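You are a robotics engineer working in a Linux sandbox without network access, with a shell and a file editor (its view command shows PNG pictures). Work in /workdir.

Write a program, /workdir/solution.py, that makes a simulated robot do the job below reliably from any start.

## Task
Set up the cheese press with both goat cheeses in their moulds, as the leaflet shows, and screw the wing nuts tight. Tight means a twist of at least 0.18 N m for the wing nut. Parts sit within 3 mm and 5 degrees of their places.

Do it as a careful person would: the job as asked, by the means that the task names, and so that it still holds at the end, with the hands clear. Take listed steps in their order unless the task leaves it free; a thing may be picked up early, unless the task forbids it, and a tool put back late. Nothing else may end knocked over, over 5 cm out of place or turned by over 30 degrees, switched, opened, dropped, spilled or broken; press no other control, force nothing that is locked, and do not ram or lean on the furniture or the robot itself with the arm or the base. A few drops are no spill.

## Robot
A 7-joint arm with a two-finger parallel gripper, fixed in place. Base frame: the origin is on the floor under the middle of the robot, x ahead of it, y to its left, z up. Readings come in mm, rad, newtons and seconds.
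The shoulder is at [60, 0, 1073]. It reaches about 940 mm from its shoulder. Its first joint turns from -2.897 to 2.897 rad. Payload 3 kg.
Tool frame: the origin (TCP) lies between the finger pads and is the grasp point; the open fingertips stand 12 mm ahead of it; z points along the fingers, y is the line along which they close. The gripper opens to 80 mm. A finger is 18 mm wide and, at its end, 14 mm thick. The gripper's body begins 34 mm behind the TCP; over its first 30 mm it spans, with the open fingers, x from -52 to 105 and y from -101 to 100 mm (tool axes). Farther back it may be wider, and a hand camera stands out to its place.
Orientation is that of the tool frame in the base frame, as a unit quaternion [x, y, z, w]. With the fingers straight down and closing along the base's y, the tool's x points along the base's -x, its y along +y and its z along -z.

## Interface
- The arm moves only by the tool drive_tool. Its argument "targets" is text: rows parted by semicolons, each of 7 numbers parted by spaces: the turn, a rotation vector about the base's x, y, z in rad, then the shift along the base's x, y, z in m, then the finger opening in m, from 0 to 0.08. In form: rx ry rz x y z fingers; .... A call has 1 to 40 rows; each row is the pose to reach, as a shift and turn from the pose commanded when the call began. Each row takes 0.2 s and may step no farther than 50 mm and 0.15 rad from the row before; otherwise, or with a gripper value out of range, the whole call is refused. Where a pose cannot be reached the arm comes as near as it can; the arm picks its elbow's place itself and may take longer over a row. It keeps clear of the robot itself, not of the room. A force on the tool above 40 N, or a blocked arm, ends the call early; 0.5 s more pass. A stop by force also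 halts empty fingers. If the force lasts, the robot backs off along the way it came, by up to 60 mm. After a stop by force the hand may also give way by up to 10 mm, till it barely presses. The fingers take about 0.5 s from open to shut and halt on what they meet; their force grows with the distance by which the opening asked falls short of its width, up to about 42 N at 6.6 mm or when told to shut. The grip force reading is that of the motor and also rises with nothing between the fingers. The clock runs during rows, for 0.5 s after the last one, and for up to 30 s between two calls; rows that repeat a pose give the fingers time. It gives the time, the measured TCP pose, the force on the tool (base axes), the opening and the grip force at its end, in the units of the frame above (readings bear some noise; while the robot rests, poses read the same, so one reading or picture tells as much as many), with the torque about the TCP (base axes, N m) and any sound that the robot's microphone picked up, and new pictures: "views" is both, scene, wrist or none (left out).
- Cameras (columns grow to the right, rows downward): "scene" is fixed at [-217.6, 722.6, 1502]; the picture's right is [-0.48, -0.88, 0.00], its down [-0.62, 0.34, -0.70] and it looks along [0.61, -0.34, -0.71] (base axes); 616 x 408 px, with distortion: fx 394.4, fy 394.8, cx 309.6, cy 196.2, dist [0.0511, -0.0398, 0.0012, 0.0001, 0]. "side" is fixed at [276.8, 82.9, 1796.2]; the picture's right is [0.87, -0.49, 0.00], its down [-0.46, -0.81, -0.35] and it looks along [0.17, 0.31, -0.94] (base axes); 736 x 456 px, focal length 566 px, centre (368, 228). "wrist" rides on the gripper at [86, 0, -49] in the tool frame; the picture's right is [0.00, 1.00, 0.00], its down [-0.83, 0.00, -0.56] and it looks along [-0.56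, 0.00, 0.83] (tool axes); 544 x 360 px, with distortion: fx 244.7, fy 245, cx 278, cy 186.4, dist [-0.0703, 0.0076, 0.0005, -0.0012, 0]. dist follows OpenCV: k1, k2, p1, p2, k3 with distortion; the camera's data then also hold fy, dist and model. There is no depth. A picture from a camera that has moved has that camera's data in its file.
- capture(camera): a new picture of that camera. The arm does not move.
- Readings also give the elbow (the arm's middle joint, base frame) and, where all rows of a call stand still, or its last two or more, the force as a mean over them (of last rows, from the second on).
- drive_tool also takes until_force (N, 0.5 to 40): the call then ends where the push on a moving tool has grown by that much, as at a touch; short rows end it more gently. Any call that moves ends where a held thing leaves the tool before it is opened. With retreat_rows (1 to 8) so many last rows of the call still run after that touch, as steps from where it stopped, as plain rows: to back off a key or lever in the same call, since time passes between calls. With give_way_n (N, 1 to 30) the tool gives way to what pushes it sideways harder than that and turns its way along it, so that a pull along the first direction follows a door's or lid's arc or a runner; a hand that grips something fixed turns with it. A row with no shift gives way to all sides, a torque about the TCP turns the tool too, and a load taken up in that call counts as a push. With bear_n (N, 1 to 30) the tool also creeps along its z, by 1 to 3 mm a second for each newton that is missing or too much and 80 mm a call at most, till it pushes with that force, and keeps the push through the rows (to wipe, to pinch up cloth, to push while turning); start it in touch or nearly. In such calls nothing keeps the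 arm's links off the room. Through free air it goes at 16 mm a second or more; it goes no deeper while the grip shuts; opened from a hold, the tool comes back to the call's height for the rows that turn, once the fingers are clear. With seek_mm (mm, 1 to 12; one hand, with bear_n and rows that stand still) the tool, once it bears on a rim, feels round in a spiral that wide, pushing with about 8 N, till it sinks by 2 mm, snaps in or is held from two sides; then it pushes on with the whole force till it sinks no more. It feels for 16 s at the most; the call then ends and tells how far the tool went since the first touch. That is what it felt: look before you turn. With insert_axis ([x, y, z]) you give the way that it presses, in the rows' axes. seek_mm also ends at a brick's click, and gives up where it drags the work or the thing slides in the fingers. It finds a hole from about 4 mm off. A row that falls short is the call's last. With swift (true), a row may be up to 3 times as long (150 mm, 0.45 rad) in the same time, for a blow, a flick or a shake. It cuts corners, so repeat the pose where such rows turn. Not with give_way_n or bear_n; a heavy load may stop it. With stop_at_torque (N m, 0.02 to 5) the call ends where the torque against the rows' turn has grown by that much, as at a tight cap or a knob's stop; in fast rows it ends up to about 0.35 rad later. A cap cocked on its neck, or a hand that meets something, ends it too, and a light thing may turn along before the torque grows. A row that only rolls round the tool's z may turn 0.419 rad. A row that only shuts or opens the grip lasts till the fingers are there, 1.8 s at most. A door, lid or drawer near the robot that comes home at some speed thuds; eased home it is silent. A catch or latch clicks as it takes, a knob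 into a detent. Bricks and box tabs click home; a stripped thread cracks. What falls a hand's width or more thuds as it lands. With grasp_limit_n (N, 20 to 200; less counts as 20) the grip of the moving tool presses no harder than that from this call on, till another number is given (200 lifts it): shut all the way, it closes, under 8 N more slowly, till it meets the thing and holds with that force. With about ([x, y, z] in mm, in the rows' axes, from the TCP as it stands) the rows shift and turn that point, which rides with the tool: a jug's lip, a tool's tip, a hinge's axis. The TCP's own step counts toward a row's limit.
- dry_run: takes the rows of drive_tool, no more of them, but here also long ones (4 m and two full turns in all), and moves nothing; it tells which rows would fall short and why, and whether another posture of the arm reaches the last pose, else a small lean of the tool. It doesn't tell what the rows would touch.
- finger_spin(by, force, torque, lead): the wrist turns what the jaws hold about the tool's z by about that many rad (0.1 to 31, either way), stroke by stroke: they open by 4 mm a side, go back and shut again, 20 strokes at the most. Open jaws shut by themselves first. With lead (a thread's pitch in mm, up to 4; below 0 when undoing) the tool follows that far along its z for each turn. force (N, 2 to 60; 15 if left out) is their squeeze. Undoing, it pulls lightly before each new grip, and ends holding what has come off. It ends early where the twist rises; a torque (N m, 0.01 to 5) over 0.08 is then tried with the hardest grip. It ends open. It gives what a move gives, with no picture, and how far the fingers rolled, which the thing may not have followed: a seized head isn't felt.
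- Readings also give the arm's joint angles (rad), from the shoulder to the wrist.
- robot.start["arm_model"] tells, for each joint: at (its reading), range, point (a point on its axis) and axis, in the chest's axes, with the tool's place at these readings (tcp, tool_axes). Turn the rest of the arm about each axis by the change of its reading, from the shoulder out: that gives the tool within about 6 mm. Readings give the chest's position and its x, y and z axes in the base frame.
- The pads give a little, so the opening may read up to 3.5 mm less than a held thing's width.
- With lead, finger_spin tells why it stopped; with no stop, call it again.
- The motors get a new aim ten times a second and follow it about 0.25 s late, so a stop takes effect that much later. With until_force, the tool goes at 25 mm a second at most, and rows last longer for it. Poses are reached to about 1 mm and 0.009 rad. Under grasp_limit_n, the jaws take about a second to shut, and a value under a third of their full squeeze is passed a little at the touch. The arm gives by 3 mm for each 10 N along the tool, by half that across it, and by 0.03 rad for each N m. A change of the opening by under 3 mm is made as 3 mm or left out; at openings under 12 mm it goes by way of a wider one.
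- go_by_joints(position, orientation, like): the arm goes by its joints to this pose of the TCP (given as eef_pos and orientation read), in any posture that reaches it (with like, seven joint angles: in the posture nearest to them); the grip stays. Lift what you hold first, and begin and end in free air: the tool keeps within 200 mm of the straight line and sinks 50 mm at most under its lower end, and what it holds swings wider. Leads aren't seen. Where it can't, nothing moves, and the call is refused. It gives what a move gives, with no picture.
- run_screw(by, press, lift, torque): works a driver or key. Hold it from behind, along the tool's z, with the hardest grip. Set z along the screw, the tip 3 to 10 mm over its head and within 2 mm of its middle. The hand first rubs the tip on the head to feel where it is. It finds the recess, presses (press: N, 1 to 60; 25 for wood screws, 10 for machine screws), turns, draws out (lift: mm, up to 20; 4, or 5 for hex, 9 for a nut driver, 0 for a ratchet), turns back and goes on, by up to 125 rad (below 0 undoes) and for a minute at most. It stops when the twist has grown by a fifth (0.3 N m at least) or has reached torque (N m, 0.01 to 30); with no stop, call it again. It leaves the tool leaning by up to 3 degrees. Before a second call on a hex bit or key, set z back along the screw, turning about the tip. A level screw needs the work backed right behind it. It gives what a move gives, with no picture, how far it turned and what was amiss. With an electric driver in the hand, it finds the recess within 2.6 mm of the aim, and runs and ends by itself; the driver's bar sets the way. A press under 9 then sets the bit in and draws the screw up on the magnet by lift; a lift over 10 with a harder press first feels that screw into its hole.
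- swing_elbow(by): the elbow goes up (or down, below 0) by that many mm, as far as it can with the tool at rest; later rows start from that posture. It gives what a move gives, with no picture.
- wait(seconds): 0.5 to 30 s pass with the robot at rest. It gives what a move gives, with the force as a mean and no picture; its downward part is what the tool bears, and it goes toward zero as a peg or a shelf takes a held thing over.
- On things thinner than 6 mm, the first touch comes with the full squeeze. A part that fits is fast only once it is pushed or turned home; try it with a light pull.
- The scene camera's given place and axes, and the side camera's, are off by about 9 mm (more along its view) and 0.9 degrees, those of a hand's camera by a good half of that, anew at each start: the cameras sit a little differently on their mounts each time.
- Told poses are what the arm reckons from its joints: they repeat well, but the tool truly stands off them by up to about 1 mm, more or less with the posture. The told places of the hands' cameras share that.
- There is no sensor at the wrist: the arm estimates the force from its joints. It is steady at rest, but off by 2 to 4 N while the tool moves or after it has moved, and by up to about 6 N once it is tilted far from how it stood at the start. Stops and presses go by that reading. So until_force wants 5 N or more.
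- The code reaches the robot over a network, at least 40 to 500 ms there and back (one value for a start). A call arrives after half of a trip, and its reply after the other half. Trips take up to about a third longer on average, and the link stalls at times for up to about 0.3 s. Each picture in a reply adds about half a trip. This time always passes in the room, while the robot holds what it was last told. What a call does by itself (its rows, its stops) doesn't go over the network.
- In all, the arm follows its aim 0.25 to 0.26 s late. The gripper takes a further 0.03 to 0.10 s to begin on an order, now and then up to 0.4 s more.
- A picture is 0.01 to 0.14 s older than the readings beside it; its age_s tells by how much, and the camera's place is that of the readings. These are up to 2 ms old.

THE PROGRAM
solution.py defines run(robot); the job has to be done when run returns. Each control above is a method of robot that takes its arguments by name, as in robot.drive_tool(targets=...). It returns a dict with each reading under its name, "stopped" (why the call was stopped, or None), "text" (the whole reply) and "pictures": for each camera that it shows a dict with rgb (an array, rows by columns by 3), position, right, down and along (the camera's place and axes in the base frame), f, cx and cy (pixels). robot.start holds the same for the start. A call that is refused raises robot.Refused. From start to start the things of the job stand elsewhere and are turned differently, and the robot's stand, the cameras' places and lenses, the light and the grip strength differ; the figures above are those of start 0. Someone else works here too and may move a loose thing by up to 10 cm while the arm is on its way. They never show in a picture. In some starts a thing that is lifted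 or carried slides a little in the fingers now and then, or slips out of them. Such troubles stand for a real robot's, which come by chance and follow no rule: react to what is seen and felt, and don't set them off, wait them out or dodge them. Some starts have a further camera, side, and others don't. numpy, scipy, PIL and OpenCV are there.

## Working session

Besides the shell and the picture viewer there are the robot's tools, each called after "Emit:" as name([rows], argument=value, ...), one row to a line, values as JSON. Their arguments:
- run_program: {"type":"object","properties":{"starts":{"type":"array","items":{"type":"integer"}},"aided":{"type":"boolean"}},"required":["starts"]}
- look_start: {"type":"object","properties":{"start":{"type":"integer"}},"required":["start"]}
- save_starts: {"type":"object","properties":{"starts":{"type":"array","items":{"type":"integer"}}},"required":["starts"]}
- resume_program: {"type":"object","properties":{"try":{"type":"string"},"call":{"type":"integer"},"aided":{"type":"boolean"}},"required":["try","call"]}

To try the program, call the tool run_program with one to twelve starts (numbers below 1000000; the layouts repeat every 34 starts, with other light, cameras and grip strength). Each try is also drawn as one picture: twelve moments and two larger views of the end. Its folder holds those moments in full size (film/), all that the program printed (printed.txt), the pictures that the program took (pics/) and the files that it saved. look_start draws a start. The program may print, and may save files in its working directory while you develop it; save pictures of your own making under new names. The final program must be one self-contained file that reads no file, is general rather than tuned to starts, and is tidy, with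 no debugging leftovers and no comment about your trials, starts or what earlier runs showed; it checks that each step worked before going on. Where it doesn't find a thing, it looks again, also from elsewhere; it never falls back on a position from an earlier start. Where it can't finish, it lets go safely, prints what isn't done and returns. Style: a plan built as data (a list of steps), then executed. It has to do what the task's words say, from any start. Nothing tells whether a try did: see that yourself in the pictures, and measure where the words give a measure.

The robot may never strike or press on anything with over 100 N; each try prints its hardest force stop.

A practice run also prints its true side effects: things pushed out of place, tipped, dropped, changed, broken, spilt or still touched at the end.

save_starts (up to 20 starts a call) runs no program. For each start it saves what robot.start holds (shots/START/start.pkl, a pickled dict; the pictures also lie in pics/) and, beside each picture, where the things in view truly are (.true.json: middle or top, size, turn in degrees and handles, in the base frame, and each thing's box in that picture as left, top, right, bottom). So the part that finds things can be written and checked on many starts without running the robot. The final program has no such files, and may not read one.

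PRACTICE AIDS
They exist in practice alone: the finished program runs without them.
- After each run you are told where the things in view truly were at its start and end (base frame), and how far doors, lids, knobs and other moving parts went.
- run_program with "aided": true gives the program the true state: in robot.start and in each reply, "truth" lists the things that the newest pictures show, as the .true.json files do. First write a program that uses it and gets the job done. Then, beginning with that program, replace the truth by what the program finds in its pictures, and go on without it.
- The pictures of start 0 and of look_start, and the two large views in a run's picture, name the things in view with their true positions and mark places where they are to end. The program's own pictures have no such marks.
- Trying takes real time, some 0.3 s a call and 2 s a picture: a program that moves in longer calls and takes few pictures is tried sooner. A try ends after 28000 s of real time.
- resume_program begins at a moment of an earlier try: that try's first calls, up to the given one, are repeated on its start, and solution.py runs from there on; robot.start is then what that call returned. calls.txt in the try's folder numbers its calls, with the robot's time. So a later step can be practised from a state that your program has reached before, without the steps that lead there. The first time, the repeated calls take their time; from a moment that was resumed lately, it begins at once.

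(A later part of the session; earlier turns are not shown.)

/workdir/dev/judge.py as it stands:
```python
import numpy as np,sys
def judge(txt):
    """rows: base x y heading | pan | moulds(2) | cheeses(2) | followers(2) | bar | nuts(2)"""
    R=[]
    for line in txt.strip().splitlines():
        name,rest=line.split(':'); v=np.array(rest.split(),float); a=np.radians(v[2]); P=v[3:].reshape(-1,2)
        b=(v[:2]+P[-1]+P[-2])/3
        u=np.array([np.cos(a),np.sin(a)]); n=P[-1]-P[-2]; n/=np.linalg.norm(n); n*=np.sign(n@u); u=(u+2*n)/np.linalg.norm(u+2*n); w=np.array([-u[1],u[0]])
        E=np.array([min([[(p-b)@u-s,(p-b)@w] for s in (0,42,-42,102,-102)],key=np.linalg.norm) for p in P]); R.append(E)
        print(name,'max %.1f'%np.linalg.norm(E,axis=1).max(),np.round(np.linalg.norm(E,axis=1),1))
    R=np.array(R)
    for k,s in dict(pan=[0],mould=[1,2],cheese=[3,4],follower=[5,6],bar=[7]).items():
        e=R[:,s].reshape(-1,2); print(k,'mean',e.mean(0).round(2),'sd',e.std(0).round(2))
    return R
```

```bash
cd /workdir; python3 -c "
import sys; sys.path.insert(0,'dev')
from judge import judge
judge('''200: 607 -87 -81 607 -87 600 -45 613 -129 601 -45 614 -129 613 -130 601 -45 607 -86 623 -187 590 14
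201: 552 -127 -88 552 -127 554 -169 551 -85 552 -85 553 -171 552 -84 554 -170 553 -128 556 -229 548 -26''')"; cat src/g_bench.py src/h_grips.py
```

```text
200 max 1.9 [0.5 0.2 1.  1.1 1.1 1.9 1.1 0.7 0.4 0.3]
201 max 2.1 [0.3 0.5 0.7 1.6 1.8 2.1 0.8 1.2 0.3 0.6]
pan mean [0.02 0.14] sd [0.36 0.13]
mould mean [-0.01  0.15] sd [0.47 0.43]
cheese mean [0.57 0.62] sd [0.79 0.84]
follower mean [0.29 0.6 ] sd [1.13 0.87]
bar mean [0.05 0.7 ] sd [0.65 0.27]


# ---------------------------------------------------------------- what stands where

INVENTORY = {"base": 1, "leaflet": 1, "mould": 2, "cheese": 2, "pan": 1, "follower": 2, "bar": 1, "nut": 2,
             "mould board": 1, "curd board": 1}


class Bench:
    """The things on the table, kept up to date from the hand camera's pictures."""
    SWEEPS = [([], 0, 0, False), ([(-300, 60), (0, 90), (290, 70)], 70, 10, False),
              ([(-380, 150), (-330, -120), (0, -140), (330, -120), (380, 150)], -30, 10, False), ([], 0, 0, True)]

    def __init__(self, hand):
        self.hand, self.arm, self.palette = hand, hand.arm, Palette()
        self.things, self.views, self.table_z = [], [], TABLE_Z
        self.base = None

    def of_kind(self, kind):
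        return [t for t in self.things if t.kind == kind]

    def others(self, thing):
        return [t for t in self.things if t is not thing]

    def relief(self, without=None):
        return Relief(self.others(without), self.table_z)

    def ground(self, p):
        """A level pose on the table under p, turned as the press is."""
        return Pose(turn(Z, heading(self.base.pose.R[:, 0])), (p[0], p[1], self.table_z))

    def go(self, goal, relief=None, load=None, opening=None):
        """Move to the goal and take a picture there."""
        self.hand.opening = self.hand.opening if opening is None else opening
        way = route(self.hand, goal, relief or self.relief(), load)
        if way is None:
            raise Setback("there is no clear way for the hand")
        stopped = self.hand.drive(way + [goal], views="wrist")
        if stopped:
            raise Setback(f"the hand was stopped on its way ({stopped})")
        self.hand.raise_elbow()
        self.views.append(self.hand.look())
        return self.views[-1]

    def look_at(self, target, distance, relief=None, unlike=(), subject=None, along=(0, 0, 0)):
        """Take a picture of the target from about that far.

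        It is best taken from another side than the poses in unlike, with the subject in sight, and along that line."""
        relief = relief or self.relief()
        poses = [viewpoint(self.arm, target, distance * k, yaw, lean) for k in (1, 1.25, 1.6, 2.1)
                 for yaw in range(-80, 190, 20) for lean in (-20, 0, 20, 40)]
        joints, slack, room = relief.postures(self.arm, poses)
        eyes = np.array([pose(NOMINAL_MOUNT.p) for pose in poses]) - target
        costs = np.linalg.norm(eyes, axis=1) / distance * 2 + 0.25 * np.abs(joints - self.hand.joints).max(1)
        costs += 4 * (0.72 - unit(eyes)[:, 2]).clip(0) - 4 * np.abs(unit(eyes) @ along)
        for pose in unlike:
            costs += 6 * (unit(eyes) @ unit(pose(NOMINAL_MOUNT.p) - target) - 0.7).clip(0)
        clear = (slack > 0.2) & (room >= 18) & (relief.finger_room(poses, OPEN, np.inf) >= 18)
        order = [i for i in np.argsort(costs) if clear[i]]
        if subject:
            points = subject.pose(subject.shape.core)
            shown = {i: unhidden(points, eyes[i] + target, self.others(subject)).mean() for i in order[:40]}
            order = sorted(shown, key=lambda i: costs[i] - 3 * shown[i])
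        for i in order[:6]:
            if route(self.hand, poses[i], relief):
                return self.go(poses[i], relief, opening=OPEN)
        raise Setback("there is no place to look from")

    def overlook(self, zones, yaw, lean):
        """Take a picture of each zone from above everything."""
        ceiling = Relief([], self.table_z, LEAFLET_H)
        for zone in sorted(zones, key=lambda z: np.linalg.norm(z - self.hand.pose.p)):
            poses = [viewpoint(self.arm, zone, distance, yaw, lean) for distance in range(300, 640, 10)]
            slack = self.arm.solve(poses)[1]
            high = [pose for pose, s in zip(poses, slack) if pose.p[2] > self.table_z + LEAFLET_H + 42 and s > 0.05]
            relief = self.relief() if self.of_kind("leaflet") else ceiling
            if high and route(self.hand, high[0], relief):
                self.go(high[0], relief, opening=OPEN)

    def find_base(self):
        ceiling = Relief([], self.table_z, LEAFLET_H)
        self.hand.line(self.hand.pose.shifted(Z * max(1100 - self.hand.pose.p[2], 1)))
        for azimuth, radius in ((15, 430), (-25, 480), (55, 480), (15, 620), (-70, 430), (100, 430)):
            spot = self.arm.shoulder * (1, 1, 0) + turn(Z, azimuth) @ X * radius
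            self.go(self.arm.upright_at(spot + Z * 1130), ceiling)
            middle = Pose(turn(Z, azimuth), spot * 1.1 + Z * TABLE_Z)
            for base in Search("base", self.views[-2:], [], self.palette, middle, (380, 560)).find(1):
                away = base.pose.R[:, 1] @ (base.pose.p - self.arm.shoulder) > 0
                base.pose = Pose(turn(Z, heading(base.pose.R[:, 0]) + 180 * (not away)), (*base.pose.p[:2], TABLE_Z))
                return base
        raise Setback("the press's base is nowhere to be seen")

    def survey(self):
        """Find the base, learn on it how the camera sits, and find everything else."""
        self.base = self.find_base()
        self.things = [self.base]
        zones = self.base.pose([(-290, 40, 0), (0, 40, 0), (270, 50, 0)])
        self.overlook(zones, 0, 0)
        self.overlook(zones, 140, 20)
        fit([self.base], self.views, reaches=(20, 16, 12, 9, 6, 4, 3, 2), mount=self.hand.mount)
        self.palette.adapt(self.base, self.views)
        self.complete(["leaflet"])
        far_views, close = list(self.views), []
        relief = Relief(self.things, self.table_z, LOOSE_HEIGHT if self.of_kind("leaflet") else LEAFLET_H)
        for _ in range(3):
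            close.append(self.look_at(self.base.pose(Z * 45), 210, relief, [view.tool() for view in close]))
        fit([self.base], self.views, reaches=(8, 6, 4, 3, 2, 2, 1.5, 1, 1), mount=self.hand.mount)
        self.base.quality = support(self.base, close)[0]
        if not self.base.sure():
            raise Setback("the pictures of the base do not agree with one another")
        self.views = far_views
        self.complete(INVENTORY)

    def missing(self, kind):
        return INVENTORY[kind] - sum(t.sure() for t in self.of_kind(kind))

    def search(self, kinds, middle, reach, wide=False):
        """Search the latest pictures for what is missing or doubtful of these kinds."""
        for kind in filter(self.missing, kinds):
            sure, doubtful = ([t for t in self.things if t.sure() == state] for state in (True, False))
            search = Search(kind, self.views[-9:], sure, self.palette, self.ground(middle), reach, wide)
            wanted = {other: self.missing(other) for other in INVENTORY}
            self.things = sure + likeliest(search.find(wanted[kind]) + doubtful, wanted)

    def complete(self, kinds):
        """Search the pictures for what is missing of these kinds, and take more of them while anything is."""
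        for zones, yaw, lean, wide in self.SWEEPS:
            if any(map(self.missing, kinds)):
                self.overlook([self.base.pose((u, v, 0)) for u, v in zones], yaw, lean)
                self.search(kinds, self.base.pose(Y * 40), (570, 330), wide)

    def refit(self, thing, hold, held):
        """Fit a thing to the pictures, and tell how well the latest bears it out (None: it does not show there)."""
        others = self.others(thing) + list(held)
        if support(thing, self.views[-1:], others)[1] < 2 * thing.shape.radius:
            return None
        trial, before = Thing(thing.kind, thing.pose), thing.pose
        fit([trial], best_views(thing, self.views), others, (3, 2, 1.4, 1, 1), hold)
        share = support(trial, self.views[-1:], others)[0]
        if share > 0.35:
            for moved in [thing] + [t for t in self.others(thing) if thing is self.base and self.on_base(t)]:
                moved.pose = trial.pose @ before.inv() @ moved.pose
        return share

    def on_base(self, thing):
        return (np.abs(self.base.pose.inv()(thing.centre())[:2]) < (120, 55)).all()

    def review(self, thing, hold=3.0, held=()):
        """Check in the latest picture that the thing is where it was."""
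        share = self.refit(thing, hold, held)
        if share is not None and share < 0.4:
            thing.quality = 0.0
            raise Setback(f"the {thing.kind} is not where it was")

    def inspect(self, thing):
        """Look at a thing closely from two sides, and tell whether it is about where it was."""
        self.views = []
        for _ in range(2):
            self.look_at(thing.centre(), 130 + 0.6 * thing.shape.radius, None, [v.tool() for v in self.views], thing)
        if self.on_base(thing):
            self.refit(self.base, 20, ())
        kind, centre = KINDS[thing.kind], thing.centre()
        if kind.sections and (thing.pose.tilt() < 40 or not kind.tumbles):
            likely = leanings(thing.kind, thing.pose)
        else:
            likely = [thing.pose] + attitudes(thing.kind, centre, kind.tumbles)
        for poses in [likely] + [all_attitudes(thing.kind, centre)] * bool(kind.tumbles):
            found = best_fit(thing.kind, poses, self.views, self.others(thing), self.palette)
            if found.sure():
                swapped = thing.kind == "mould" and found.pose.R[:, 2] @ thing.pose.R[:, 2] < 0
                thing.pose, thing.quality = found.reversed() if swapped else found.pose, found.quality
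                empty = all(np.linalg.norm(other.centre() - thing.centre()) > 25 for other in self.of_kind("cheese"))
                if thing.kind == "mould" and empty and not self.find_mouth(thing):
                    self.look_at(thing.centre(), 150, subject=thing, along=thing.pose.R[:, 2])
                    self.find_mouth(thing)
                return True
        return False

    def find_mouth(self, mould):
        """Both ends of a mould have one outline, but drain holes show in the open one. Tell whether an end was seen."""
        disc = [(x, y, MOULD_H) for x, y in product(np.arange(-20, 20.1, 0.8), repeat=2) if np.hypot(x, y) < 20]
        ends = mould.pose, mould.reversed()
        for view, (near, far) in product(self.views, (ends, ends[::-1])):
            facing = angle(view.pose().p - near(Z * MOULD_H), near.R[:, 2]) < 66
            if facing and view.unobstructed(near(disc), self.others(mould)).all():
                mould.pose = near if view.specks(near(disc)).max() > 0.075 else far
                return True
        return False

    def refind(self, thing):
        """Look for a thing that is not where it was: nearby first, then everywhere."""
        print(f"Looking for the {thing.kind} again.")
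        self.things, self.views = self.others(thing), []
        twins = [t for t in self.of_kind(thing.kind) if t.sure()]
        try:
            relief = Relief(self.things, self.table_z, LOOSE_HEIGHT)
            for _ in range(3):
                self.look_at(thing.centre(), 270, relief, [view.tool() for view in self.views])
            for wide in (False, True):
                self.search([thing.kind], thing.centre(), [150 + thing.shape.radius] * 2, wide)
            self.complete([thing.kind])
        finally:
            found = [t for t in self.of_kind(thing.kind) if t.quality and t not in twins][:1]
            self.things = [t for t in self.things if t not in found] + [thing]
        if not found or np.hypot(*(found[0].centre() - self.arm.shoulder)[:2]) > REACH:
            raise Setback(f"the {thing.kind} is nowhere to be seen within reach")
        thing.pose = found[0].pose

    def locate(self, thing):
        """Bring a thing's pose up to date, wherever it has got to."""
        known, last, thing.quality = thing.quality, thing.pose, 0.0
        if not (known and self.inspect(thing)):
            self.refind(thing)
            if not self.inspect(thing):
                thing.pose = last
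                raise Setback(f"what looked like the {thing.kind} is not it")

    def clearings(self, thing, relief):
        """Level spots beside and before the press, those near the thing and within easy reach first."""
        spots = self.base.pose([(x, y, 0) for x in range(-360, 361, 30) for y in range(-90, 91, 30)])
        disc = [turn(Z, bearing) @ X * radius for radius in range(0, 49, 8) for bearing in range(0, 360, 15)]
        heights = relief.heights(spots[:, None] + disc)
        spots[:, 2] = heights[..., 0].mean(1)
        level = heights[..., 3].max(1) - heights[..., 0].min(1) < 2.5
        spots = spots[level & (spots[:, 2] < self.table_z + BOARD_H + 3)]
        hands = [[self.arm.upright_at(spot + Z * 16, yaw) for spot in spots] for yaw in (0, 90)]
        cramped = sum(relief.postures(self.arm, poses)[2] < 9 for poses in hands if poses)
        reach = np.linalg.norm((spots - self.arm.shoulder)[:, :2], axis=1)
        way = np.linalg.norm(spots - thing.pose.p, axis=1)
        return spots[np.argsort(way + 3 * (np.abs(reach - 560) - 120).clip(0) + 400 * cramped)]


# ---------------------------------------------------------------- ways to hold the parts

# the width of a round part where it is held, and the height of the fingertips over its foot
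ROUND_HOLDS = {"mould": (56, MOULD_H - 18), "cheese": (46, CHEESE_H - 14), "follower": (22, FOLLOWER_H - 15)}


class Grip:
    """The tool's pose in a part's frame, the width that it holds there, and how little it is liked.

    A makeshift grip only serves to bring the part to where it can be taken better."""

    def __init__(self, pose, width, cost=0.0, gap=7.0, makeshift=False):
        self.pose, self.width, self.cost, self.opening, self.makeshift = pose, width, cost, width + 2 * gap, makeshift


def pinch(x, y, tips, yaw, pitch):
    """Fingers from above, leaning by pitch about the line on which they close, with their lowest corner at tips."""
    R, lean = turn(Z, yaw) @ DOWN @ turn(Y, pitch), np.radians(pitch)
    return Pose(R, (x, y, tips + 7 * np.cos(lean) + 9 * abs(np.sin(lean))) - 5 * R[:, 2])


def grips_for(thing, relief):
    if thing.kind == "nut":
        return [grip for yaw in range(0, 360, 15) for grip in nut_grips(thing, relief, yaw)]
    if thing.kind == "pan":
        return [Grip(pinch(x, side * 38, 6, yaw, pitch), 2, (pitch / 15) ** 2 + abs(x) / 3, gap) for x in (0, -4, 4)
                for side in SIDES for yaw in (0, 180) for pitch in range(-40, 41, 10) for gap in (6, 3.5)]
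    if thing.kind == "bar":
        return list(edge_grips() if on_edge(thing) else bar_grips())
    width, tips = ROUND_HOLDS[thing.kind]
    if 40 < thing.pose.tilt() < 135:
        yaws = heading(thing.pose.R[2]) + np.array([0, 180])
        return [Grip(pinch(0, 0, tips - 3, yaw, pitch), width) for yaw in yaws for pitch in range(-180, 180, 5)]
    standing = Pose() if thing.pose.tilt() < 90 else thing.pose.inv() @ thing.reversed()
    return [Grip(standing @ pinch(0, 0, tips, yaw, pitch), width, (pitch / 18) ** 2 + 7 / gap, gap)
            for yaw in range(0, 360, 15) for pitch in range(-60, 61, 10) for gap in (7, 3.5)]


def on_edge(thing):
    return thing.kind == "bar" and thing.pose.tilt() > 60


def bar_grips():
    """Pinches across the bar, also shallow ones, and askew ones that take it by two opposite edges."""
    rolls = [0] + [side * roll for side in SIDES for roll in np.r_[5:30:5, 30:51:2.5]]
    for roll, depth, x, side, pitch in product(rolls, (11, 9, 7, 5.5, 4), range(-105, 106, 15), SIDES,
                                               (0, -10, 10, -20, 20, -35, 35)):
        cos, sin = np.cos(np.radians(roll)), abs(np.sin(np.radians(roll)))
        bitten = depth - abs(pitch) / 14
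        if bitten > 3.9:
            tool = pinch(x * side, 0, BAR_H / 2 * cos - 15 * sin - depth, 90 + 90 * side, pitch)
            tool = Pose(turn(X, roll), Z * BAR_H / 2) @ tool
            cost = (pitch / 15) ** 2 + (roll / 10) ** 2 + abs(x - 15) / 20 + 200 / bitten ** 2
            for gap in (7, 4.5):
                yield Grip(tool, 30 * cos + BAR_H * sin, cost + 7 / gap, gap, abs(roll) > 10 or abs(x) > 70)


def edge_grips():
    """Pinches by the broad faces of a bar that is on edge, to bring it to where it can be tipped over."""
    for side, askew, depth, x, yaw, pitch in product(SIDES, (0, -12, 12, -24, 24), (16, 10), range(-90, 91, 15),
                                                     (0, 180), (0, -15, 15, -30, 30)):
        tool = Pose(turn(X, 90 * side + askew), Z * BAR_H / 2) @ pinch(x, 0, 15 - depth, yaw, pitch)
        cost = (pitch / 15) ** 2 + (askew / 10) ** 2 + abs(x) / 15 + 200 / depth ** 2
        yield Grip(tool, BAR_H, cost, 6 + abs(askew) / 4, True)


def bite(tools, points):
    """How closing jaws meet the points, for each tool pose: the middle and the width of what they hold, how far
    within its pad the weaker contact lies, and a cost for contacts that are askew, pointed or off the pads' middle."""
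    x, y, z = np.moveaxis(placed(points, [tool.inv() for tool in tools]), -1, 0)
    depth = np.minimum(9 - np.abs(x), 12 - z)
    fronts = np.array([np.where(depth > -1, side * y, -99) for side in SIDES])
    reach = fronts.max(-1)
    touched = (fronts > reach[..., None] - 0.8) & (depth > 0)
    low, high = (sign * np.where(touched, sign * np.array([x, z])[:, None], 99).min(-1) for sign in (1, -1))
    width = reach.sum(0)
    askew = np.degrees(np.arctan2(np.linalg.norm((low.max(1) - high.min(1)).clip(0), axis=0), width))
    cost = (askew / 12) ** 2 + 4 / (2 + (high - low)[0].max(0).clip(0)) + np.abs(high + low)[0].max(0) / 16
    return (reach[1] - reach[0]) / 2, width, np.where(touched, depth, 0).max(-1).min(0) * (askew < 24), cost


def nut_grips(nut, relief, yaw):
    """Level pinches of a nut as it lies, at that yaw to its wings and as low as the ground lets the fingers go.

    Only those across both wing tips, or across the boss of an upright nut, can set it on a rod."""
    points, bearing = nut.pose(nut.shape.points), heading(nut.pose.R[:, 0]) + yaw
    ways = list(product(range(-16, 17, 4), (0, 7, 12, 17), (0, -5, 5, -15, 15, -25, 25, -35, 35, -45, 45)))
    tools = [pinch(*(nut.centre() + turn(Z, bearing) @ X * along)[:2], points[:, 2].min() + lift, bearing, pitch)
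             for along, lift, pitch in ways]
    middles, widths, holds, _ = bite(tools, points)
    keep = np.flatnonzero(holds > 2)
    tools = [tools[i] @ Pose(p=Y * middles[i]) for i in keep]
    for gap in (10.0, 6.0, 3.0) if tools else ():
        swept = np.concatenate([finger_points(tools, widths[keep] + 2 * g) for g in (0, gap / 2, gap)], 1)
        raised = [tool.shifted(Z * rise) for tool, rise in zip(tools, (relief.shortfall(swept) + 1.2).clip(0))]
        for i, tool, _, width, hold, cost in zip(keep, raised, *bite(raised, points)):
            pitch = ways[i][2]
            if hold > min(2 + 0.07 * abs(pitch), 3.2) and width > widths[i] - 2:
                proper = width > 40 if yaw % 180 == 90 else yaw % 180 == 0 and width > 17 and nut.pose.tilt() < 25
                yield Grip(nut.pose.inv() @ tool, width, cost + 8 / hold + (pitch / 45) ** 2 + 3 / gap, gap, not proper)
```

```bash
cd /workdir; sed -n 1,65p src/e_arm.py; sed -n 94,107p src/e_arm.py; sed -n 130,160p src/e_arm.py; sed -n 1,103p src/f_room.py; cat src/j_screw.py
```

```text
# ---------------------------------------------------------------- the arm

DOWN = np.diag([-1.0, 1.0, -1.0])
OPEN, RELEASE, REACH = 80.0, 9.0, 940.0


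class Setback(Exception):
    """A step did not go as it should; the text says what was seen or felt."""


class Kinematics:
    """Works out joint angles for many tool poses at once."""

    def __init__(self, start):
        model = start["arm_model"]
        chest = Pose(np.transpose(start["chest axes"]), start["chest position"])
        self.at, (self.low, self.high) = np.array(model["at"]), np.transpose(model["range"]).astype(float)
        self.low[3] = 0.5   # short of a stretched elbow
        self.points, self.axes = chest(model["point"]), unit(np.array(model["axis"])) @ chest.R.T
        self.tool = Pose(Rotation.from_quat(start["orientation"]).as_matrix(), start["eef_pos"])
        self.shoulder = self.points[0]

    def chain(self, q):
        R, p = np.tile(np.eye(3), (len(q), 1, 1)), np.zeros((len(q), 3))
        axes, points = [], []
        for axis, point, change in zip(self.axes, self.points, (q - self.at).T):
            axes.append(R @ axis)
            points.append(R @ point + p)
            R = R @ Rotation.from_rotvec(change[:, None] * axis).as_matrix()
            p = points[-1] - R @ point
        return R @ self.tool.R, R @ self.tool.p + p, np.stack(axes, 1), np.stack(points, 1)

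    def azimuth(self, p):
        return heading((p - self.shoulder).T)

    def upright_at(self, p, yaw=0.0):
        """Fingers straight down at p, with the camera toward the robot when yaw is 0."""
        return Pose(turn(Z, self.azimuth(np.asarray(p)) + yaw) @ DOWN, p)

    def toward(self, q, goal_R, goal_p, free, damping):
        """How far the tool is off the goals, and the least change of the free joints that brings it nearer."""
        R, p, axes, points = self.chain(q)
        miss = np.c_[(goal_p - p) / 400, Rotation.from_matrix(goal_R @ R.transpose(0, 2, 1)).as_rotvec()]
        rates = np.concatenate([np.cross(axes, p[:, None] - points) / 400, axes], 2) * np.reshape(free, (-1, 1))
        step = rates @ np.linalg.solve(rates.transpose(0, 2, 1) @ rates + damping * np.eye(6), miss[..., None])
        return np.linalg.norm(miss, axis=1), step[..., 0]

    def slack(self, q):
        return np.minimum(q - self.low, self.high - q).min(-1)

    def solve(self, poses):
        """Joint angles with the elbow up, and how far they stay from their stops (below 0: out of reach)."""
        goal_R, goal_p = np.array([pose.R for pose in poses]), np.array([pose.p for pose in poses])
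        q = np.tile([0.0, 0.5, 0.0, 1.8, 0.0, 0.85, 0.0], (len(poses), 1))
        q[:, 0] = np.radians(self.azimuth(goal_p))
        spin, middle = goal_R.transpose(0, 2, 1) @ self.chain(q)[0], (self.low[6] + self.high[6]) / 2
        q[:, 6] -= np.arctan2(spin[:, 1, 0] - spin[:, 0, 1], spin[:, 0, 0] + spin[:, 1, 1])
        for i in range(1, 24):
            error, step = self.toward(q, goal_R, goal_p, np.arange(7) != 2, 0.05 * 0.7 ** i)
            q[:, :6] = (q + step.clip(-0.4, 0.4)).clip(self.low, self.high)[:, :6]
            q[:, 6] = (q[:, 6] + step[:, 6] - middle + np.pi) % (2 * np.pi) + middle - np.pi
        return q, np.where(error < 0.002, self.slack(q), -error - 0.1)

        if "wrist" in (reply.get("pictures") or {}):
            self.see(reply["pictures"]["wrist"])

    def see(self, picture):
        """The camera's told place is finer than the tool's, so it also corrects the latter."""
        self.view = View(picture, self.mount, self.width)
        seen = self.view.tool()
        self.bias = self.bias.nudged(0.5 * self.pose.step_to(seen))
        self.pose = seen
        return self.view

    def look(self):
        return self.view or self.see(self.robot.capture(camera="wrist")["pictures"]["wrist"])

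    def raise_elbow(self):
        """The elbow wanders sideways as the tool moves about, while all poses are planned with it up."""
        for _ in range(3):
            if min(abs(self.joints[1:3])) > 0.33:
                self.read(self.robot.swing_elbow(by=200))

    def grip(self, opening, rows=2, **options):
        return self.drive([self.pose] * rows, [float(np.clip(opening, 0, OPEN))] * rows, **options)


def between(a, b, pace=30.0, twist=None, ease=False):
    """Poses along the straight way from a to b; twist is the roll about the tool's z, in degrees."""
    swing = shortest_turn(a.R[:, 2], b.R[:, 2])
    rest = (swing @ a.R).T @ b.R
    roll = heading(rest[:, 0])
    if twist is not None:
        roll += 360 * round((twist - roll) / 360)
    swing = Rotation.from_matrix(swing).as_rotvec()
    count = max(np.linalg.norm(b.p - a.p) / pace, np.hypot(np.linalg.norm(swing), np.radians(roll)) / 0.13, 1)
    speeds = np.ones(int(np.ceil(count)))
    if ease and count > 2:
        speeds = np.r_[0.4, speeds, 0.4]
    return [Pose(Rotation.from_rotvec(swing * t).as_matrix() @ a.R @ turn(Z, roll * t), a.p + (b.p - a.p) * t)
            for t in np.cumsum(speeds) / speeds.sum()]


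def divided(poses, pace):
    """The way from the first of the poses through the others, in steps no longer than pace."""
    return [step for a, b in zip(poses, poses[1:]) for step in between(a, b, pace)]


# ---------------------------------------------------------------- keeping clear

def shell(front, back, spacing):
    """Points on the skin of a block between two rectangles, each given as (x0, x1, y0, y1, z)."""
    front, back = np.array(front, float), np.array(back, float)
    depths = np.linspace(0, 1, int(abs(back[4] - front[4]) / spacing) + 2)
    points = []
    for t in depths:
        x0, x1, y0, y1, z = front + (back - front) * t
        points += [(x, y, z) for x in np.linspace(x0, x1, int((x1 - x0) / spacing) + 2)
                   for y in np.linspace(y0, y1, int((y1 - y0) / spacing) + 2)
                   if t in (0, 1) or x in (x0, x1) or y in (y0, y1)]
    return np.array(points)


FINGER_SKIN = np.vstack([shell((-9, 9, 0, 14, 12), (-9, 9, 0, 15, -6), 5),
                         shell((-10, 10, 4, 16, -8), (-10.5, 10.5, 2, 26, -34), 8)])
BODY_SKIN = np.vstack([shell((-20, 20, -101, 101, -34), (-31, 31, -102, 102, -100), 11),
                       shell((-52, -20, -17, 17, -40), (-52, -20, -17, 17, -85), 11),
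                       shell((-34, 34, -102, 102, -105), (-45, 45, -95, 95, -150), 25),
                       shell((-45, 45, -45, 45, -105), (-55, 55, -55, 55, -260), 30),
                       NOMINAL_MOUNT(shell((-14, 14, -14, 14, 1), (-14, 14, -14, 14, -27), 10)),
                       np.linspace((86, 0, -58), (30, 0, -88), 8)])
BALL = unit(np.array([(x, y, z) for x in (-1, 0, 1) for y in (-1, 0, 1) for z in (-1, 0) if x or y or z], float))


def placed(points, poses):
    return points @ np.array([pose.R.T for pose in poses]) + np.array([pose.p for pose in poses])[:, None]


def column(body, pose, xy, grow):
    """The heights at which upright lines through xy enter and leave a convex body."""
    normals = body.planes[:, :3] @ pose.R.T
    rest = xy @ normals[:, :2].T + (body.planes[:, 3] - normals @ pose.p - grow)
    level = -rest / np.where(np.abs(normals[:, 2]) < 1e-6, 1e-6, normals[:, 2])
    roof = normals[:, 2] > -1e-6
    return level[..., ~roof].max(-1), level[..., roof].min(-1)


def finger_points(poses, opening):
    """Points on both fingers at each pose, for one opening or one for each."""
    skin = FINGER_SKIN + Y * np.reshape(opening, (-1, 1, 1)) / 2
    return placed(np.concatenate([skin, skin * (1, -1, 1)], 1), poses)


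class Relief:
    """The height of everything on the table. What is clear of it may also rise or sink there straight.

    unknown is how high things may stand that are not among those given."""
    CELL = 1.5
    MARGINS = np.array([0, 1.5, 3, 4.5, 6, 9, 12, 18])

    def __init__(self, things, table_z, unknown=0.0):
        self.table_z = table_z
        corners = np.vstack([[(600, 0, 0)]] + [t.pose(t.shape.corners) for t in things])[:, :2]
        self.origin = corners.min(0) - 30
        top = np.full(((corners.max(0) + 30 - self.origin) / self.CELL).astype(int), table_z + unknown, np.float32)
        for thing in things:
            for body, *hollows in thing.shape.solids:
                cells = ((thing.pose(body.corners)[:, :2] - self.origin) / self.CELL).astype(int)
                window = tuple(slice(a, b + 2) for a, b in zip(cells.min(0), cells.max(0)))
                xy = np.moveaxis(np.mgrid[window], 0, -1) * self.CELL + self.origin
                low, high = column(body, thing.pose, xy, 0.3)
                for hollow in hollows:
                    floor, roof = column(hollow, thing.pose, xy, 0.3)
                    high = np.where((roof >= high - 0.01) & (hollow.distance(
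                        thing.pose.inv()(np.dstack([xy, high - 3]))) < -0.5), floor, high)
                top[window] = np.maximum(top[window], np.where(high > low, high - 0.3, 0))
        discs = [cv2.getStructuringElement(cv2.MORPH_ELLIPSE, (2 * round(margin / self.CELL) + 1,) * 2)
                 for margin in self.MARGINS]
        self.tops = np.stack([cv2.dilate(top, disc) for disc in discs], -1)

    def heights(self, points):
        cells = np.rint((points[..., :2] - self.origin) / self.CELL).astype(int)
        cells = cells.clip(0, np.array(self.tops.shape[:2]) - 1)
        return self.tops[cells[..., 0], cells[..., 1]]

    def room(self, points, above=np.inf):
        """For each set of points, the widest margin that it keeps (-1 if none); upward, no more than above."""
        gaps = (points[..., 2:] - self.heights(points)).min(-2)
        return np.r_[-1, self.MARGINS][(gaps >= np.minimum(self.MARGINS, above).clip(0.7)).sum(-1)]

    def finger_room(self, poses, opening, above=1.0):
        return self.room(finger_points(poses, opening), above)

    def shortfall(self, points, margin=1):
        """For each set of points, how far it must rise to just touch the heights widened by MARGINS[margin]."""
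        return (self.heights(points)[..., margin] - points[..., 2]).max(-1)

    def arm_room(self, arm, poses, joints):
        """The margin that the hand's body and the forearm keep at each pose."""
        points = arm.chain(joints)[3]
        links = [points[:, 4:5] + (points[:, 3:4] - points[:, 4:5]) * t + BALL * 85 for t in (0, 0.3, 0.6)]
        return self.room(np.concatenate([placed(BODY_SKIN, poses)] + links, 1))

    def postures(self, arm, poses):
        """Joint angles for the poses, their distance from the stops, and the margin that the arm keeps."""
        joints, slack = arm.solve(poses)
        return joints, slack, self.arm_room(arm, poses, joints)




# ---------------------------------------------------------------- turning the nuts

class Screwer:
    """Turns a nut on its rod in strokes of half a turn, holding its boss from above."""
    WOUND_BACK, CLEAR_OF_WINGS, BOSS, OVER_FOOT = 135.0, 56.0, 18.5, 15.2
    TIGHT = 0.42    # N m: enough over the 0.18 asked for to outweigh the noise of the arm's readings

    def __init__(self, bench):
        self.bench, self.hand = bench, bench.hand
        self.start = self.at = self.aim = None
        self.idle_twists = []

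    def pose(self, at):
        """The tool's pose so many degrees into a stroke, following the thread."""
        return Pose(self.start.R @ turn(Z, at), self.start.p - Z * THREAD_PITCH * at / 360)

    def roll(self, to, pace):
        return [self.pose(at) for at in np.linspace(self.at, to, int(np.ceil(abs(to - self.at) / pace)) + 1)[1:]]

    def move(self, poses, openings=None, **options):
        stopped = self.hand.drive(poses, openings, self.aim, **options)
        self.aim = self.hand.pose if stopped else poses[-1]
        return stopped

    def seize(self, nut):
        hand = self.hand
        self.start = hand.arm.upright_at(nut.pose(Z * self.OVER_FOOT), self.WOUND_BACK)
        self.at = (heading(self.start.R[:, 0]) - heading(nut.pose.R[:, 0]) + 20) % 180 - 20
        self.start.p[2] += THREAD_PITCH * self.at / 360
        self.aim = self.pose(self.at)
        self.bench.go(self.aim.shifted(Z * 36), opening=self.CLEAR_OF_WINGS)
        self.bench.review(nut)
        self.bench.views = []
        self.start.p[:2] = nut.pose(Z * 9)[:2]
        self.aim = self.pose(self.at)
        if hand.line(self.aim, 10, until_force=8):
            raise Setback("the fingers met something on their way down to the nut")
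        self.close()

    def close(self):
        self.idle_twists.append(self.hand.twist)
        self.hand.grip(0, grasp_limit_n=200)
        if abs(self.hand.width - self.BOSS) > 2.5:
            raise Setback(f"the fingers closed to {self.hand.width:.0f} mm, not on the nut's boss")

    def wind_back(self):
        self.start, self.at = self.start.shifted(-Z * THREAD_PITCH / 2), self.at - 180
        back = [Pose(self.start.R @ turn(Z, at), self.pose(self.at).p) for at in self.at + np.arange(7, -1, -1) * 22.5]
        rows = [self.aim] + back + back[-1:]
        if self.move(rows, [self.CLEAR_OF_WINGS] * len(rows)):
            raise Setback("the hand could not turn back around the nut")
        self.close()

    def turn(self, degrees, pace, twist):
        """Turn on by that much, at so many degrees a row; tell whether the twist grew by that much first."""
        while degrees > 0.5:
            if self.at > 179:
                self.wind_back()
            to = min(self.at + degrees, 180)
            rows = self.roll(to, pace)[:39]
            stopped = self.move(rows + rows[-1:], stop_at_torque=twist)
            reached = (heading((self.start.R.T @ self.aim.R)[:, 0]) + 90) % 360 - 90
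            degrees, self.at = degrees - (reached - self.at), reached
            if stopped and "torque" not in stopped:
                raise Setback(f"the nut could not be turned ({stopped})")
            if stopped:
                return True
        return False

    def tighten(self):
        """Turn on in ever smaller steps till three of them in a row have taken the twist of a tight nut."""
        twists, turned = [0.0] * 3, 0
        while np.mean(twists[-3:]) < self.TIGHT or min(twists[-3:]) < self.TIGHT / 2:
            if turned > 1440:
                raise Setback("the nut turns without getting tight")
            step = np.interp(max(twists[-2:]), (0.12, 0.2, self.TIGHT), (60, 24, 8))
            stopped = self.turn(step, 6, 0.7)
            twists.append(self.TIGHT if stopped else self.hand.twist - np.median(self.idle_twists))
            turned += step
        return np.mean(twists[-3:])

    def release(self, nut):
        """Let go, and note that the nut has come along with the fingers."""
        nut.pose = Pose(turn(Z, heading(self.aim.R[:, 0])), self.aim.p - Z * self.OVER_FOOT)
        self.move([self.aim] * 2, [self.CLEAR_OF_WINGS] * 2)
        self.hand.line(self.hand.pose.shifted(Z * 40), 12)
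```

View /workdir/runs/054_start201/film.png

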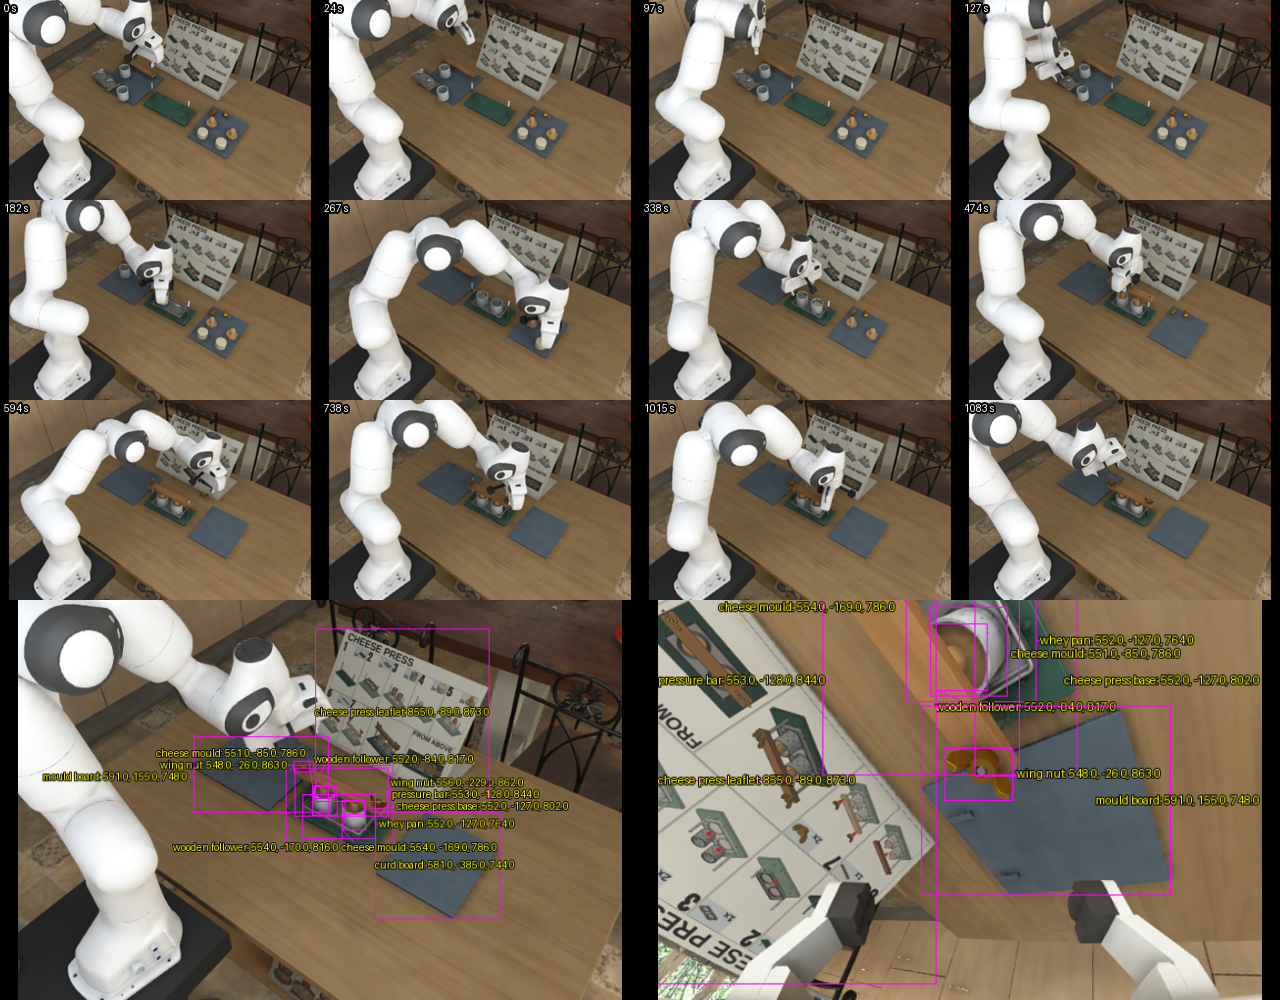

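```bash
cd /workdir; cat runs/051_start191/printed.txt | cut -c1-220; echo; cat runs/051_start197/printed.txt | cut -c1-220; echo; cat dev/off.py; cat tmp/o4.py tmp/o7.py; grep -h -i "nut" runs/04[2578]_*/printed.txt runs/051_*/printed.txt | grep -v -i "twist\|tight" | sed 's/[0-9]\+/N/g' | cut -c1-130 | sort | uniq -c | sort -rn | head -30
```

```text
Looking for the nut again.
Trying to set a wing nut on the left rod: the fingers closed to 0 mm on the nut, not to 44 mm.
Looking for the nut again.
Looking for the nut again.
The nut stuck 19 mm above its place.
The nut stuck 20 mm above its place.
The nut stuck 20 mm above its place.
The nut stuck 20 mm above its place.
The nut stuck 21 mm above its place.
The nut stuck 21 mm above its place.
Trying to set a wing nut on the left rod: the nut does not go down into its place.
Looking for the nut again.
The nut stuck 20 mm above its place.
The nut stuck 21 mm above its place.
The nut stuck 21 mm above its place.
The nut stuck 21 mm above its place.
The nut stuck 21 mm above its place.
The nut stuck 21 mm above its place.
Trying to set a wing nut on the left rod: the nut does not go down into its place.
Looking for the nut again.
Looking for the nut again.
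Trying to set a wing nut on the left rod: the hand was stopped on its way (stopped in row 4: the held thing left the tool; the commanded pose is now the measured one).
Looking for the nut again.
The nut stuck 19 mm above its place.
The nut stuck 20 mm above its place.
The nut stuck 21 mm above its place.
The nut stuck 21 mm above its place.
The nut stuck 23 mm above its place.
The nut stuck 27 mm above its place.
Trying to set a wing nut on the left rod: the nut does not go down into its place.
Looking for the base again.
Looking for the nut again.
Trying to set a wing nut on the left rod: the hand was stopped on its way (stopped in row 24: the held thing left the tool; the commanded pose is now the measured one).
Looking for the nut again.
The nut stuck 19 mm above its place.
The nut stuck 21 mm above its place.
The nut stuck 21 mm above its place.
The nut stuck 21 mm above its place.
The nut stuck 21 mm above its place.
The nut stuck 21 mm above its place.
Trying to set a wing nut on the left rod: the nut does not go down into its place.
Looking for the nut again.
Trying to set a wing nut on the left rod: the nut did not come up as it was held.
Not done: set a wing nut on the left rod; set a wing nut on the right rod; run the left nut down to the bar; run the right nut down to the bar; tighten the right nut; tighten the left nut; check the finished press

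Trying to set the pan on the base: the pan can't be put down as it now sits in the fingers.
Looking for the pan again.
Trying to set the pan on the base: the pan can't be put down as it now sits in the fingers.
While setting it aside: the pan can't be put down as it is held.
The nut took a twist of 0.42 N m.
The nut took a twist of 0.42 N m.
The press is set up and both nuts are tight.

# offline views of a run without a tape
import sys; sys.path.insert(0,'/workdir/dev')
from lib import *
def load(d):
    return {int(f.split('/')[-1].split('_')[0]):(f,json.load(open(f))) for f in glob.glob(f'/workdir/runs/{d}/pics/*_wrist.json')}
def view(J,n,M,w=80): f,j=J[n]; return View(dict(j,rgb=cv2.imread(f[:-4]+'png')[...,::-1]),M,w)
def tool(J,n): j=J[n][1]; return Pose(Rotation.from_matrix(np.c_[j['right'],j['down'],j['along']]).as_matrix(),j['position'])@NOMINAL_MOUNT.inv()
def calib(J,x,y,h,upto=25):
    M=Mount(); V=[view(J,n,M) for n in sorted(J) if 0<n<upto]
    b=Thing('base',Pose(turn(Z,h),(x,y,740)))
    if b.pose.R[:,1]@(b.pose.p-(60,0,1073))<0: b.pose=b.pose@Pose(turn(Z,180))
    fit([b],V,reaches=(12,9,6,4,3,2,2,1.5,1,1),mount=M); P=Palette(); P.adapt(b,V); b.quality=.8
    return M,b,P,V
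def listing(J,a,b,base=None):
    for n in sorted(J):
        if a<=n<=b:
            t=tool(J,n); print(n,t.p.round(1),'uv',base.pose.inv()(t.p).round(1) if base else '','lean %.0f'%angle(t.R[:,2],-Z),'yaw %.0f'%heading(t.R[:,0]))
def sheet(J,ns,out,cols=3,s=1):
    ims=[]
    for n in ns:
        im=cv2.imread(J[n][0][:-4]+'png'); im=cv2.resize(im,None,fx=s,fy=s); cv2.putText(im,str(n),(5,20),0,.7,(0,255,255),2); ims.append(im)
    ims+=[ims[0]*0]*(-len(ims)%cols)
    cv2.imwrite(out,np.vstack([np.hstack(ims[i:i+cols]) for i in range(0,len(ims),cols)]))
class Still:
    class Refused(Exception): pass
    def __init__(s,n): s.start=pickle.load(open(f'/workdir/shots/{n}/start.pkl','rb'))
def ojob(d,x,y,h,far=(1,10),done=()):
    """a Job as after the survey, from a run's pictures; the kinds in done are put in their seats"""
    import os
    J=load(d); job=Job(Still(d.split('start')[1])); B=job.bench; cache=f'/workdir/tmp/oj_{d}.pkl'
    if os.path.exists(cache):
        me,th,g,ti=pickle.load(open(cache,'rb')); job.hand.mount.error=Pose(*me); B.palette.green,B.palette.tints=g,ti
        for k,R,p,q in th: t=Thing(k,Pose(R,p)); t.quality=q; B.things.append(t)
        B.base=B.of_kind('base')[0]
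    else:
        ns=sorted(n for n in J if n>0); M,b,P,V=calib(J,x,y,h,ns[10]+1); job.hand.mount.error=M.error; B.base=b; B.things=[b]; B.palette=P
        B.views=[v for v in V if v.tool().p[2]>1040][-9:]; B.search(INVENTORY,b.pose(Y*40),(570,330))
        pickle.dump(((M.error.R,M.error.p),[(t.kind,t.pose.R,t.pose.p,t.quality) for t in B.things],P.green,P.tints),open(cache,'wb'))
    for k in done:
        for t,s in zip(B.of_kind(k),(0,) if k in('pan','bar') else SIDES): job.parts[k,s]=t; t.pose=job.seat(k,s)
    return job,J
def seen(job,J,kind,ns,near,w=80):
    V=[view(J,n,job.hand.mount,w) for n in ns]; o=[t for t in job.bench.things if t.kind!=kind]
    return best_fit(kind,all_attitudes(kind,np.array(near,float)) if KINDS[kind].tumbles else leanings(kind,near),V,o,job.bench.palette,9),V
def at(job,T):
    h=job.hand; h.pose=T; h.joints=h.arm.solve([T])[0][0]
ALL=('pan','mould','cheese','follower','bar')
import sys; sys.path.insert(0,'/workdir/dev')
from off import *
job,J=ojob('051_start199',533,-83,-88,done=ALL); B,m=job.bench,job.mover
for t in B.things: print(t.kind,'%.2f'%t.quality,t.centre().round(1),'%.0f'%heading(t.pose.R[:,0]),'%.0f'%t.pose.tilt())
print('shoulder',job.hand.arm.shoulder)
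B.things=[t for t in B.things if t.kind!='nut']
for ns,near in (((236,237),(632,-322,757)),((270,274),(637,-380,757)),((285,286),(637,-380,757)),((353,354),(637,-380,757)),((390,391),(648,-380,757))):
    t,V=seen(job,J,'nut',ns,near); B.things.append(t)
    print(ns,'q%.2f'%t.quality,t.centre().round(1),'tilt %.0f roll %.0f top %.0f'%(t.pose.tilt(),np.degrees(np.arcsin(t.pose.R[2,0])),heading(t.pose.R[:,2])),'low %.1f'%t.pose(t.shape.points)[:,2].min())
    G=[g for g in grips_for(t,B.relief(t)) if not g.makeshift]
    c=m.strain([t.pose@g.pose for g in G],[g.opening for g in G],B.relief()) if G else []
    print('  proper',len(G),'takeable',np.isfinite(c).sum(),[(round(angle((t.pose@g.pose).R[:,2],-Z)),[len(m.landings(job.goal('nut',s).seats(),g.pose.inv(),g.width,B.relief(t),0)) for s in SIDES]) for g,x in zip(G,c) if np.isfinite(x)][:12])
    B.things.remove(t)
import sys; sys.path.insert(0,'/workdir/dev')
from off import *
job,J=ojob('051_start194',532,-84,-86); B,m=job.bench,job.mover; t=B.of_kind('pan')[0]; hand=job.hand; arm=hand.arm
f,V=seen(job,J,'pan',(18,20),t.pose); t.pose=f.pose; H=tool(J,21); T=Pose(H.R,(*H.p[:2],760.2)); ih=T.inv()@t.pose
at(job,T.shifted(Z*20)); hand.opening=0; B.things.remove(t); rel=B.relief(); load=ih(t.shape.points); goal=job.goal('pan',0)
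for _,i,tl in m.landings(goal.seats(),ih,1.5,rel,0):
    g=tl.shifted(Z*(max(rel.shortfall(tl(load),4),0)+8)); here=hand.pose
    change=np.degrees(arm.solve([g])[0][0]-hand.joints); twist=change[6]-change[0]-change[2]; print('twist',twist,g.p)
    for rise in (30,75,130,170,230):
        top,over=(p.shifted(Z*(max(here.p[2],g.p[2])+rise-p.p[2])) for p in (here,g)); across=between(top,over,38,twist,ease=True); fine=divided([top]+across,13)
        up,down=(between(a,b,38,ease=True) for a,b in ((here,top),(over,g)))
        q=hand.joints[None]; bad=None
        for k,P in enumerate(up+fine+down):
            q0=q
            for _ in range(2): e,st=arm.toward(q,P.R,P.p,1,1e-4); q=q+st
            if e[0]>.02 or arm.slack(q[0])<.02 or np.abs(q-q0).max()>.6: bad=(k,len(up),e.round(3),q0.round(2),q.round(2)); break
        print(rise,rel.room(np.concatenate([finger_points(fine,0),placed(load,fine)],1)).min(),bad)
job,J=ojob('051_start189',561,363,-41,done=('pan',)); B,m=job.bench,job.mover
t=min(B.of_kind('mould'),key=lambda t:abs(B.base.pose.inv()(t.pose.p)[0])); H=tool(J,43); T=Pose(H.R,(*H.p[:2],748+44)); ih=T.inv()@t.pose
at(job,T.shifted(Z*20)); job.hand.opening=0; B.things.remove(t); rel=B.relief(); load=ih(t.shape.points)
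for _,i,tl in m.landings(job.goal('mould',-1).seats(),ih,55,rel,0)[:3]:
    hover=tl.shifted(Z*(max(rel.shortfall(tl(load),4),0)+8)); w=route(job.hand,hover,rel,load); print([(k+1,*B.base.pose.inv()(p.p).round().astype(int).tolist(),round(heading(p.R[:,0]))) for k,p in enumerate(w)][::2])
     46 Looking for the nut again.
     30 The nut stuck N mm above its place.
     16 Trying to set a wing nut on the right rod: the nut does not stay in its place.
     13 Trying to set a wing nut on the left rod: the hand was stopped on its way (stopped in row N: the held thing left the tool; the com
      5 Trying to set a wing nut on the right rod: the hand was stopped on its way (stopped in row N: the held thing left the tool; the co
      4 Trying to set a wing nut on the left rod: the nut does not go down into its place.
      4 Moving the nut to where it can be taken.
      3 Trying to set a wing nut on the left rod: the nut left the fingers short of its place.
      3 Trying to set a wing nut on the left rod: the nut can't be put down as it now sits in the fingers.
      3 Trying to set a wing nut on the left rod: the fingers closed to N mm on the nut, not to N mm.
      2 Trying to set a wing nut on the right rod: the fingers closed to N mm on the nut, not to N mm.
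      2 Trying to set a wing nut on the left rod: the nut has slipped in the fingers.
      2 Trying to set a wing nut on the left rod: the nut did not come up as it was held.
      1 Trying to set a wing nut on the right rod: the nut has slipped in the fingers.
      1 Trying to set a wing nut on the right rod: the nut did not come up as it was held.
      1 Trying to set a wing nut on the right rod: the nut can't be put down as it now sits in the fingers.
      1 Trying to set a wing nut on the right rod: the nut can't be put down as it is held.
      1 Trying to set a wing nut on the left rod: there is no clear way for the hand.
      1 Trying to set a wing nut on the left rod: the nut does not stay in its place.
      1 Trying to set a wing nut on the left rod: the nut can't be put down as it is held.
      1 Trying to set a wing nut on the left rod: the fingers met something on their way down to the nut.
```

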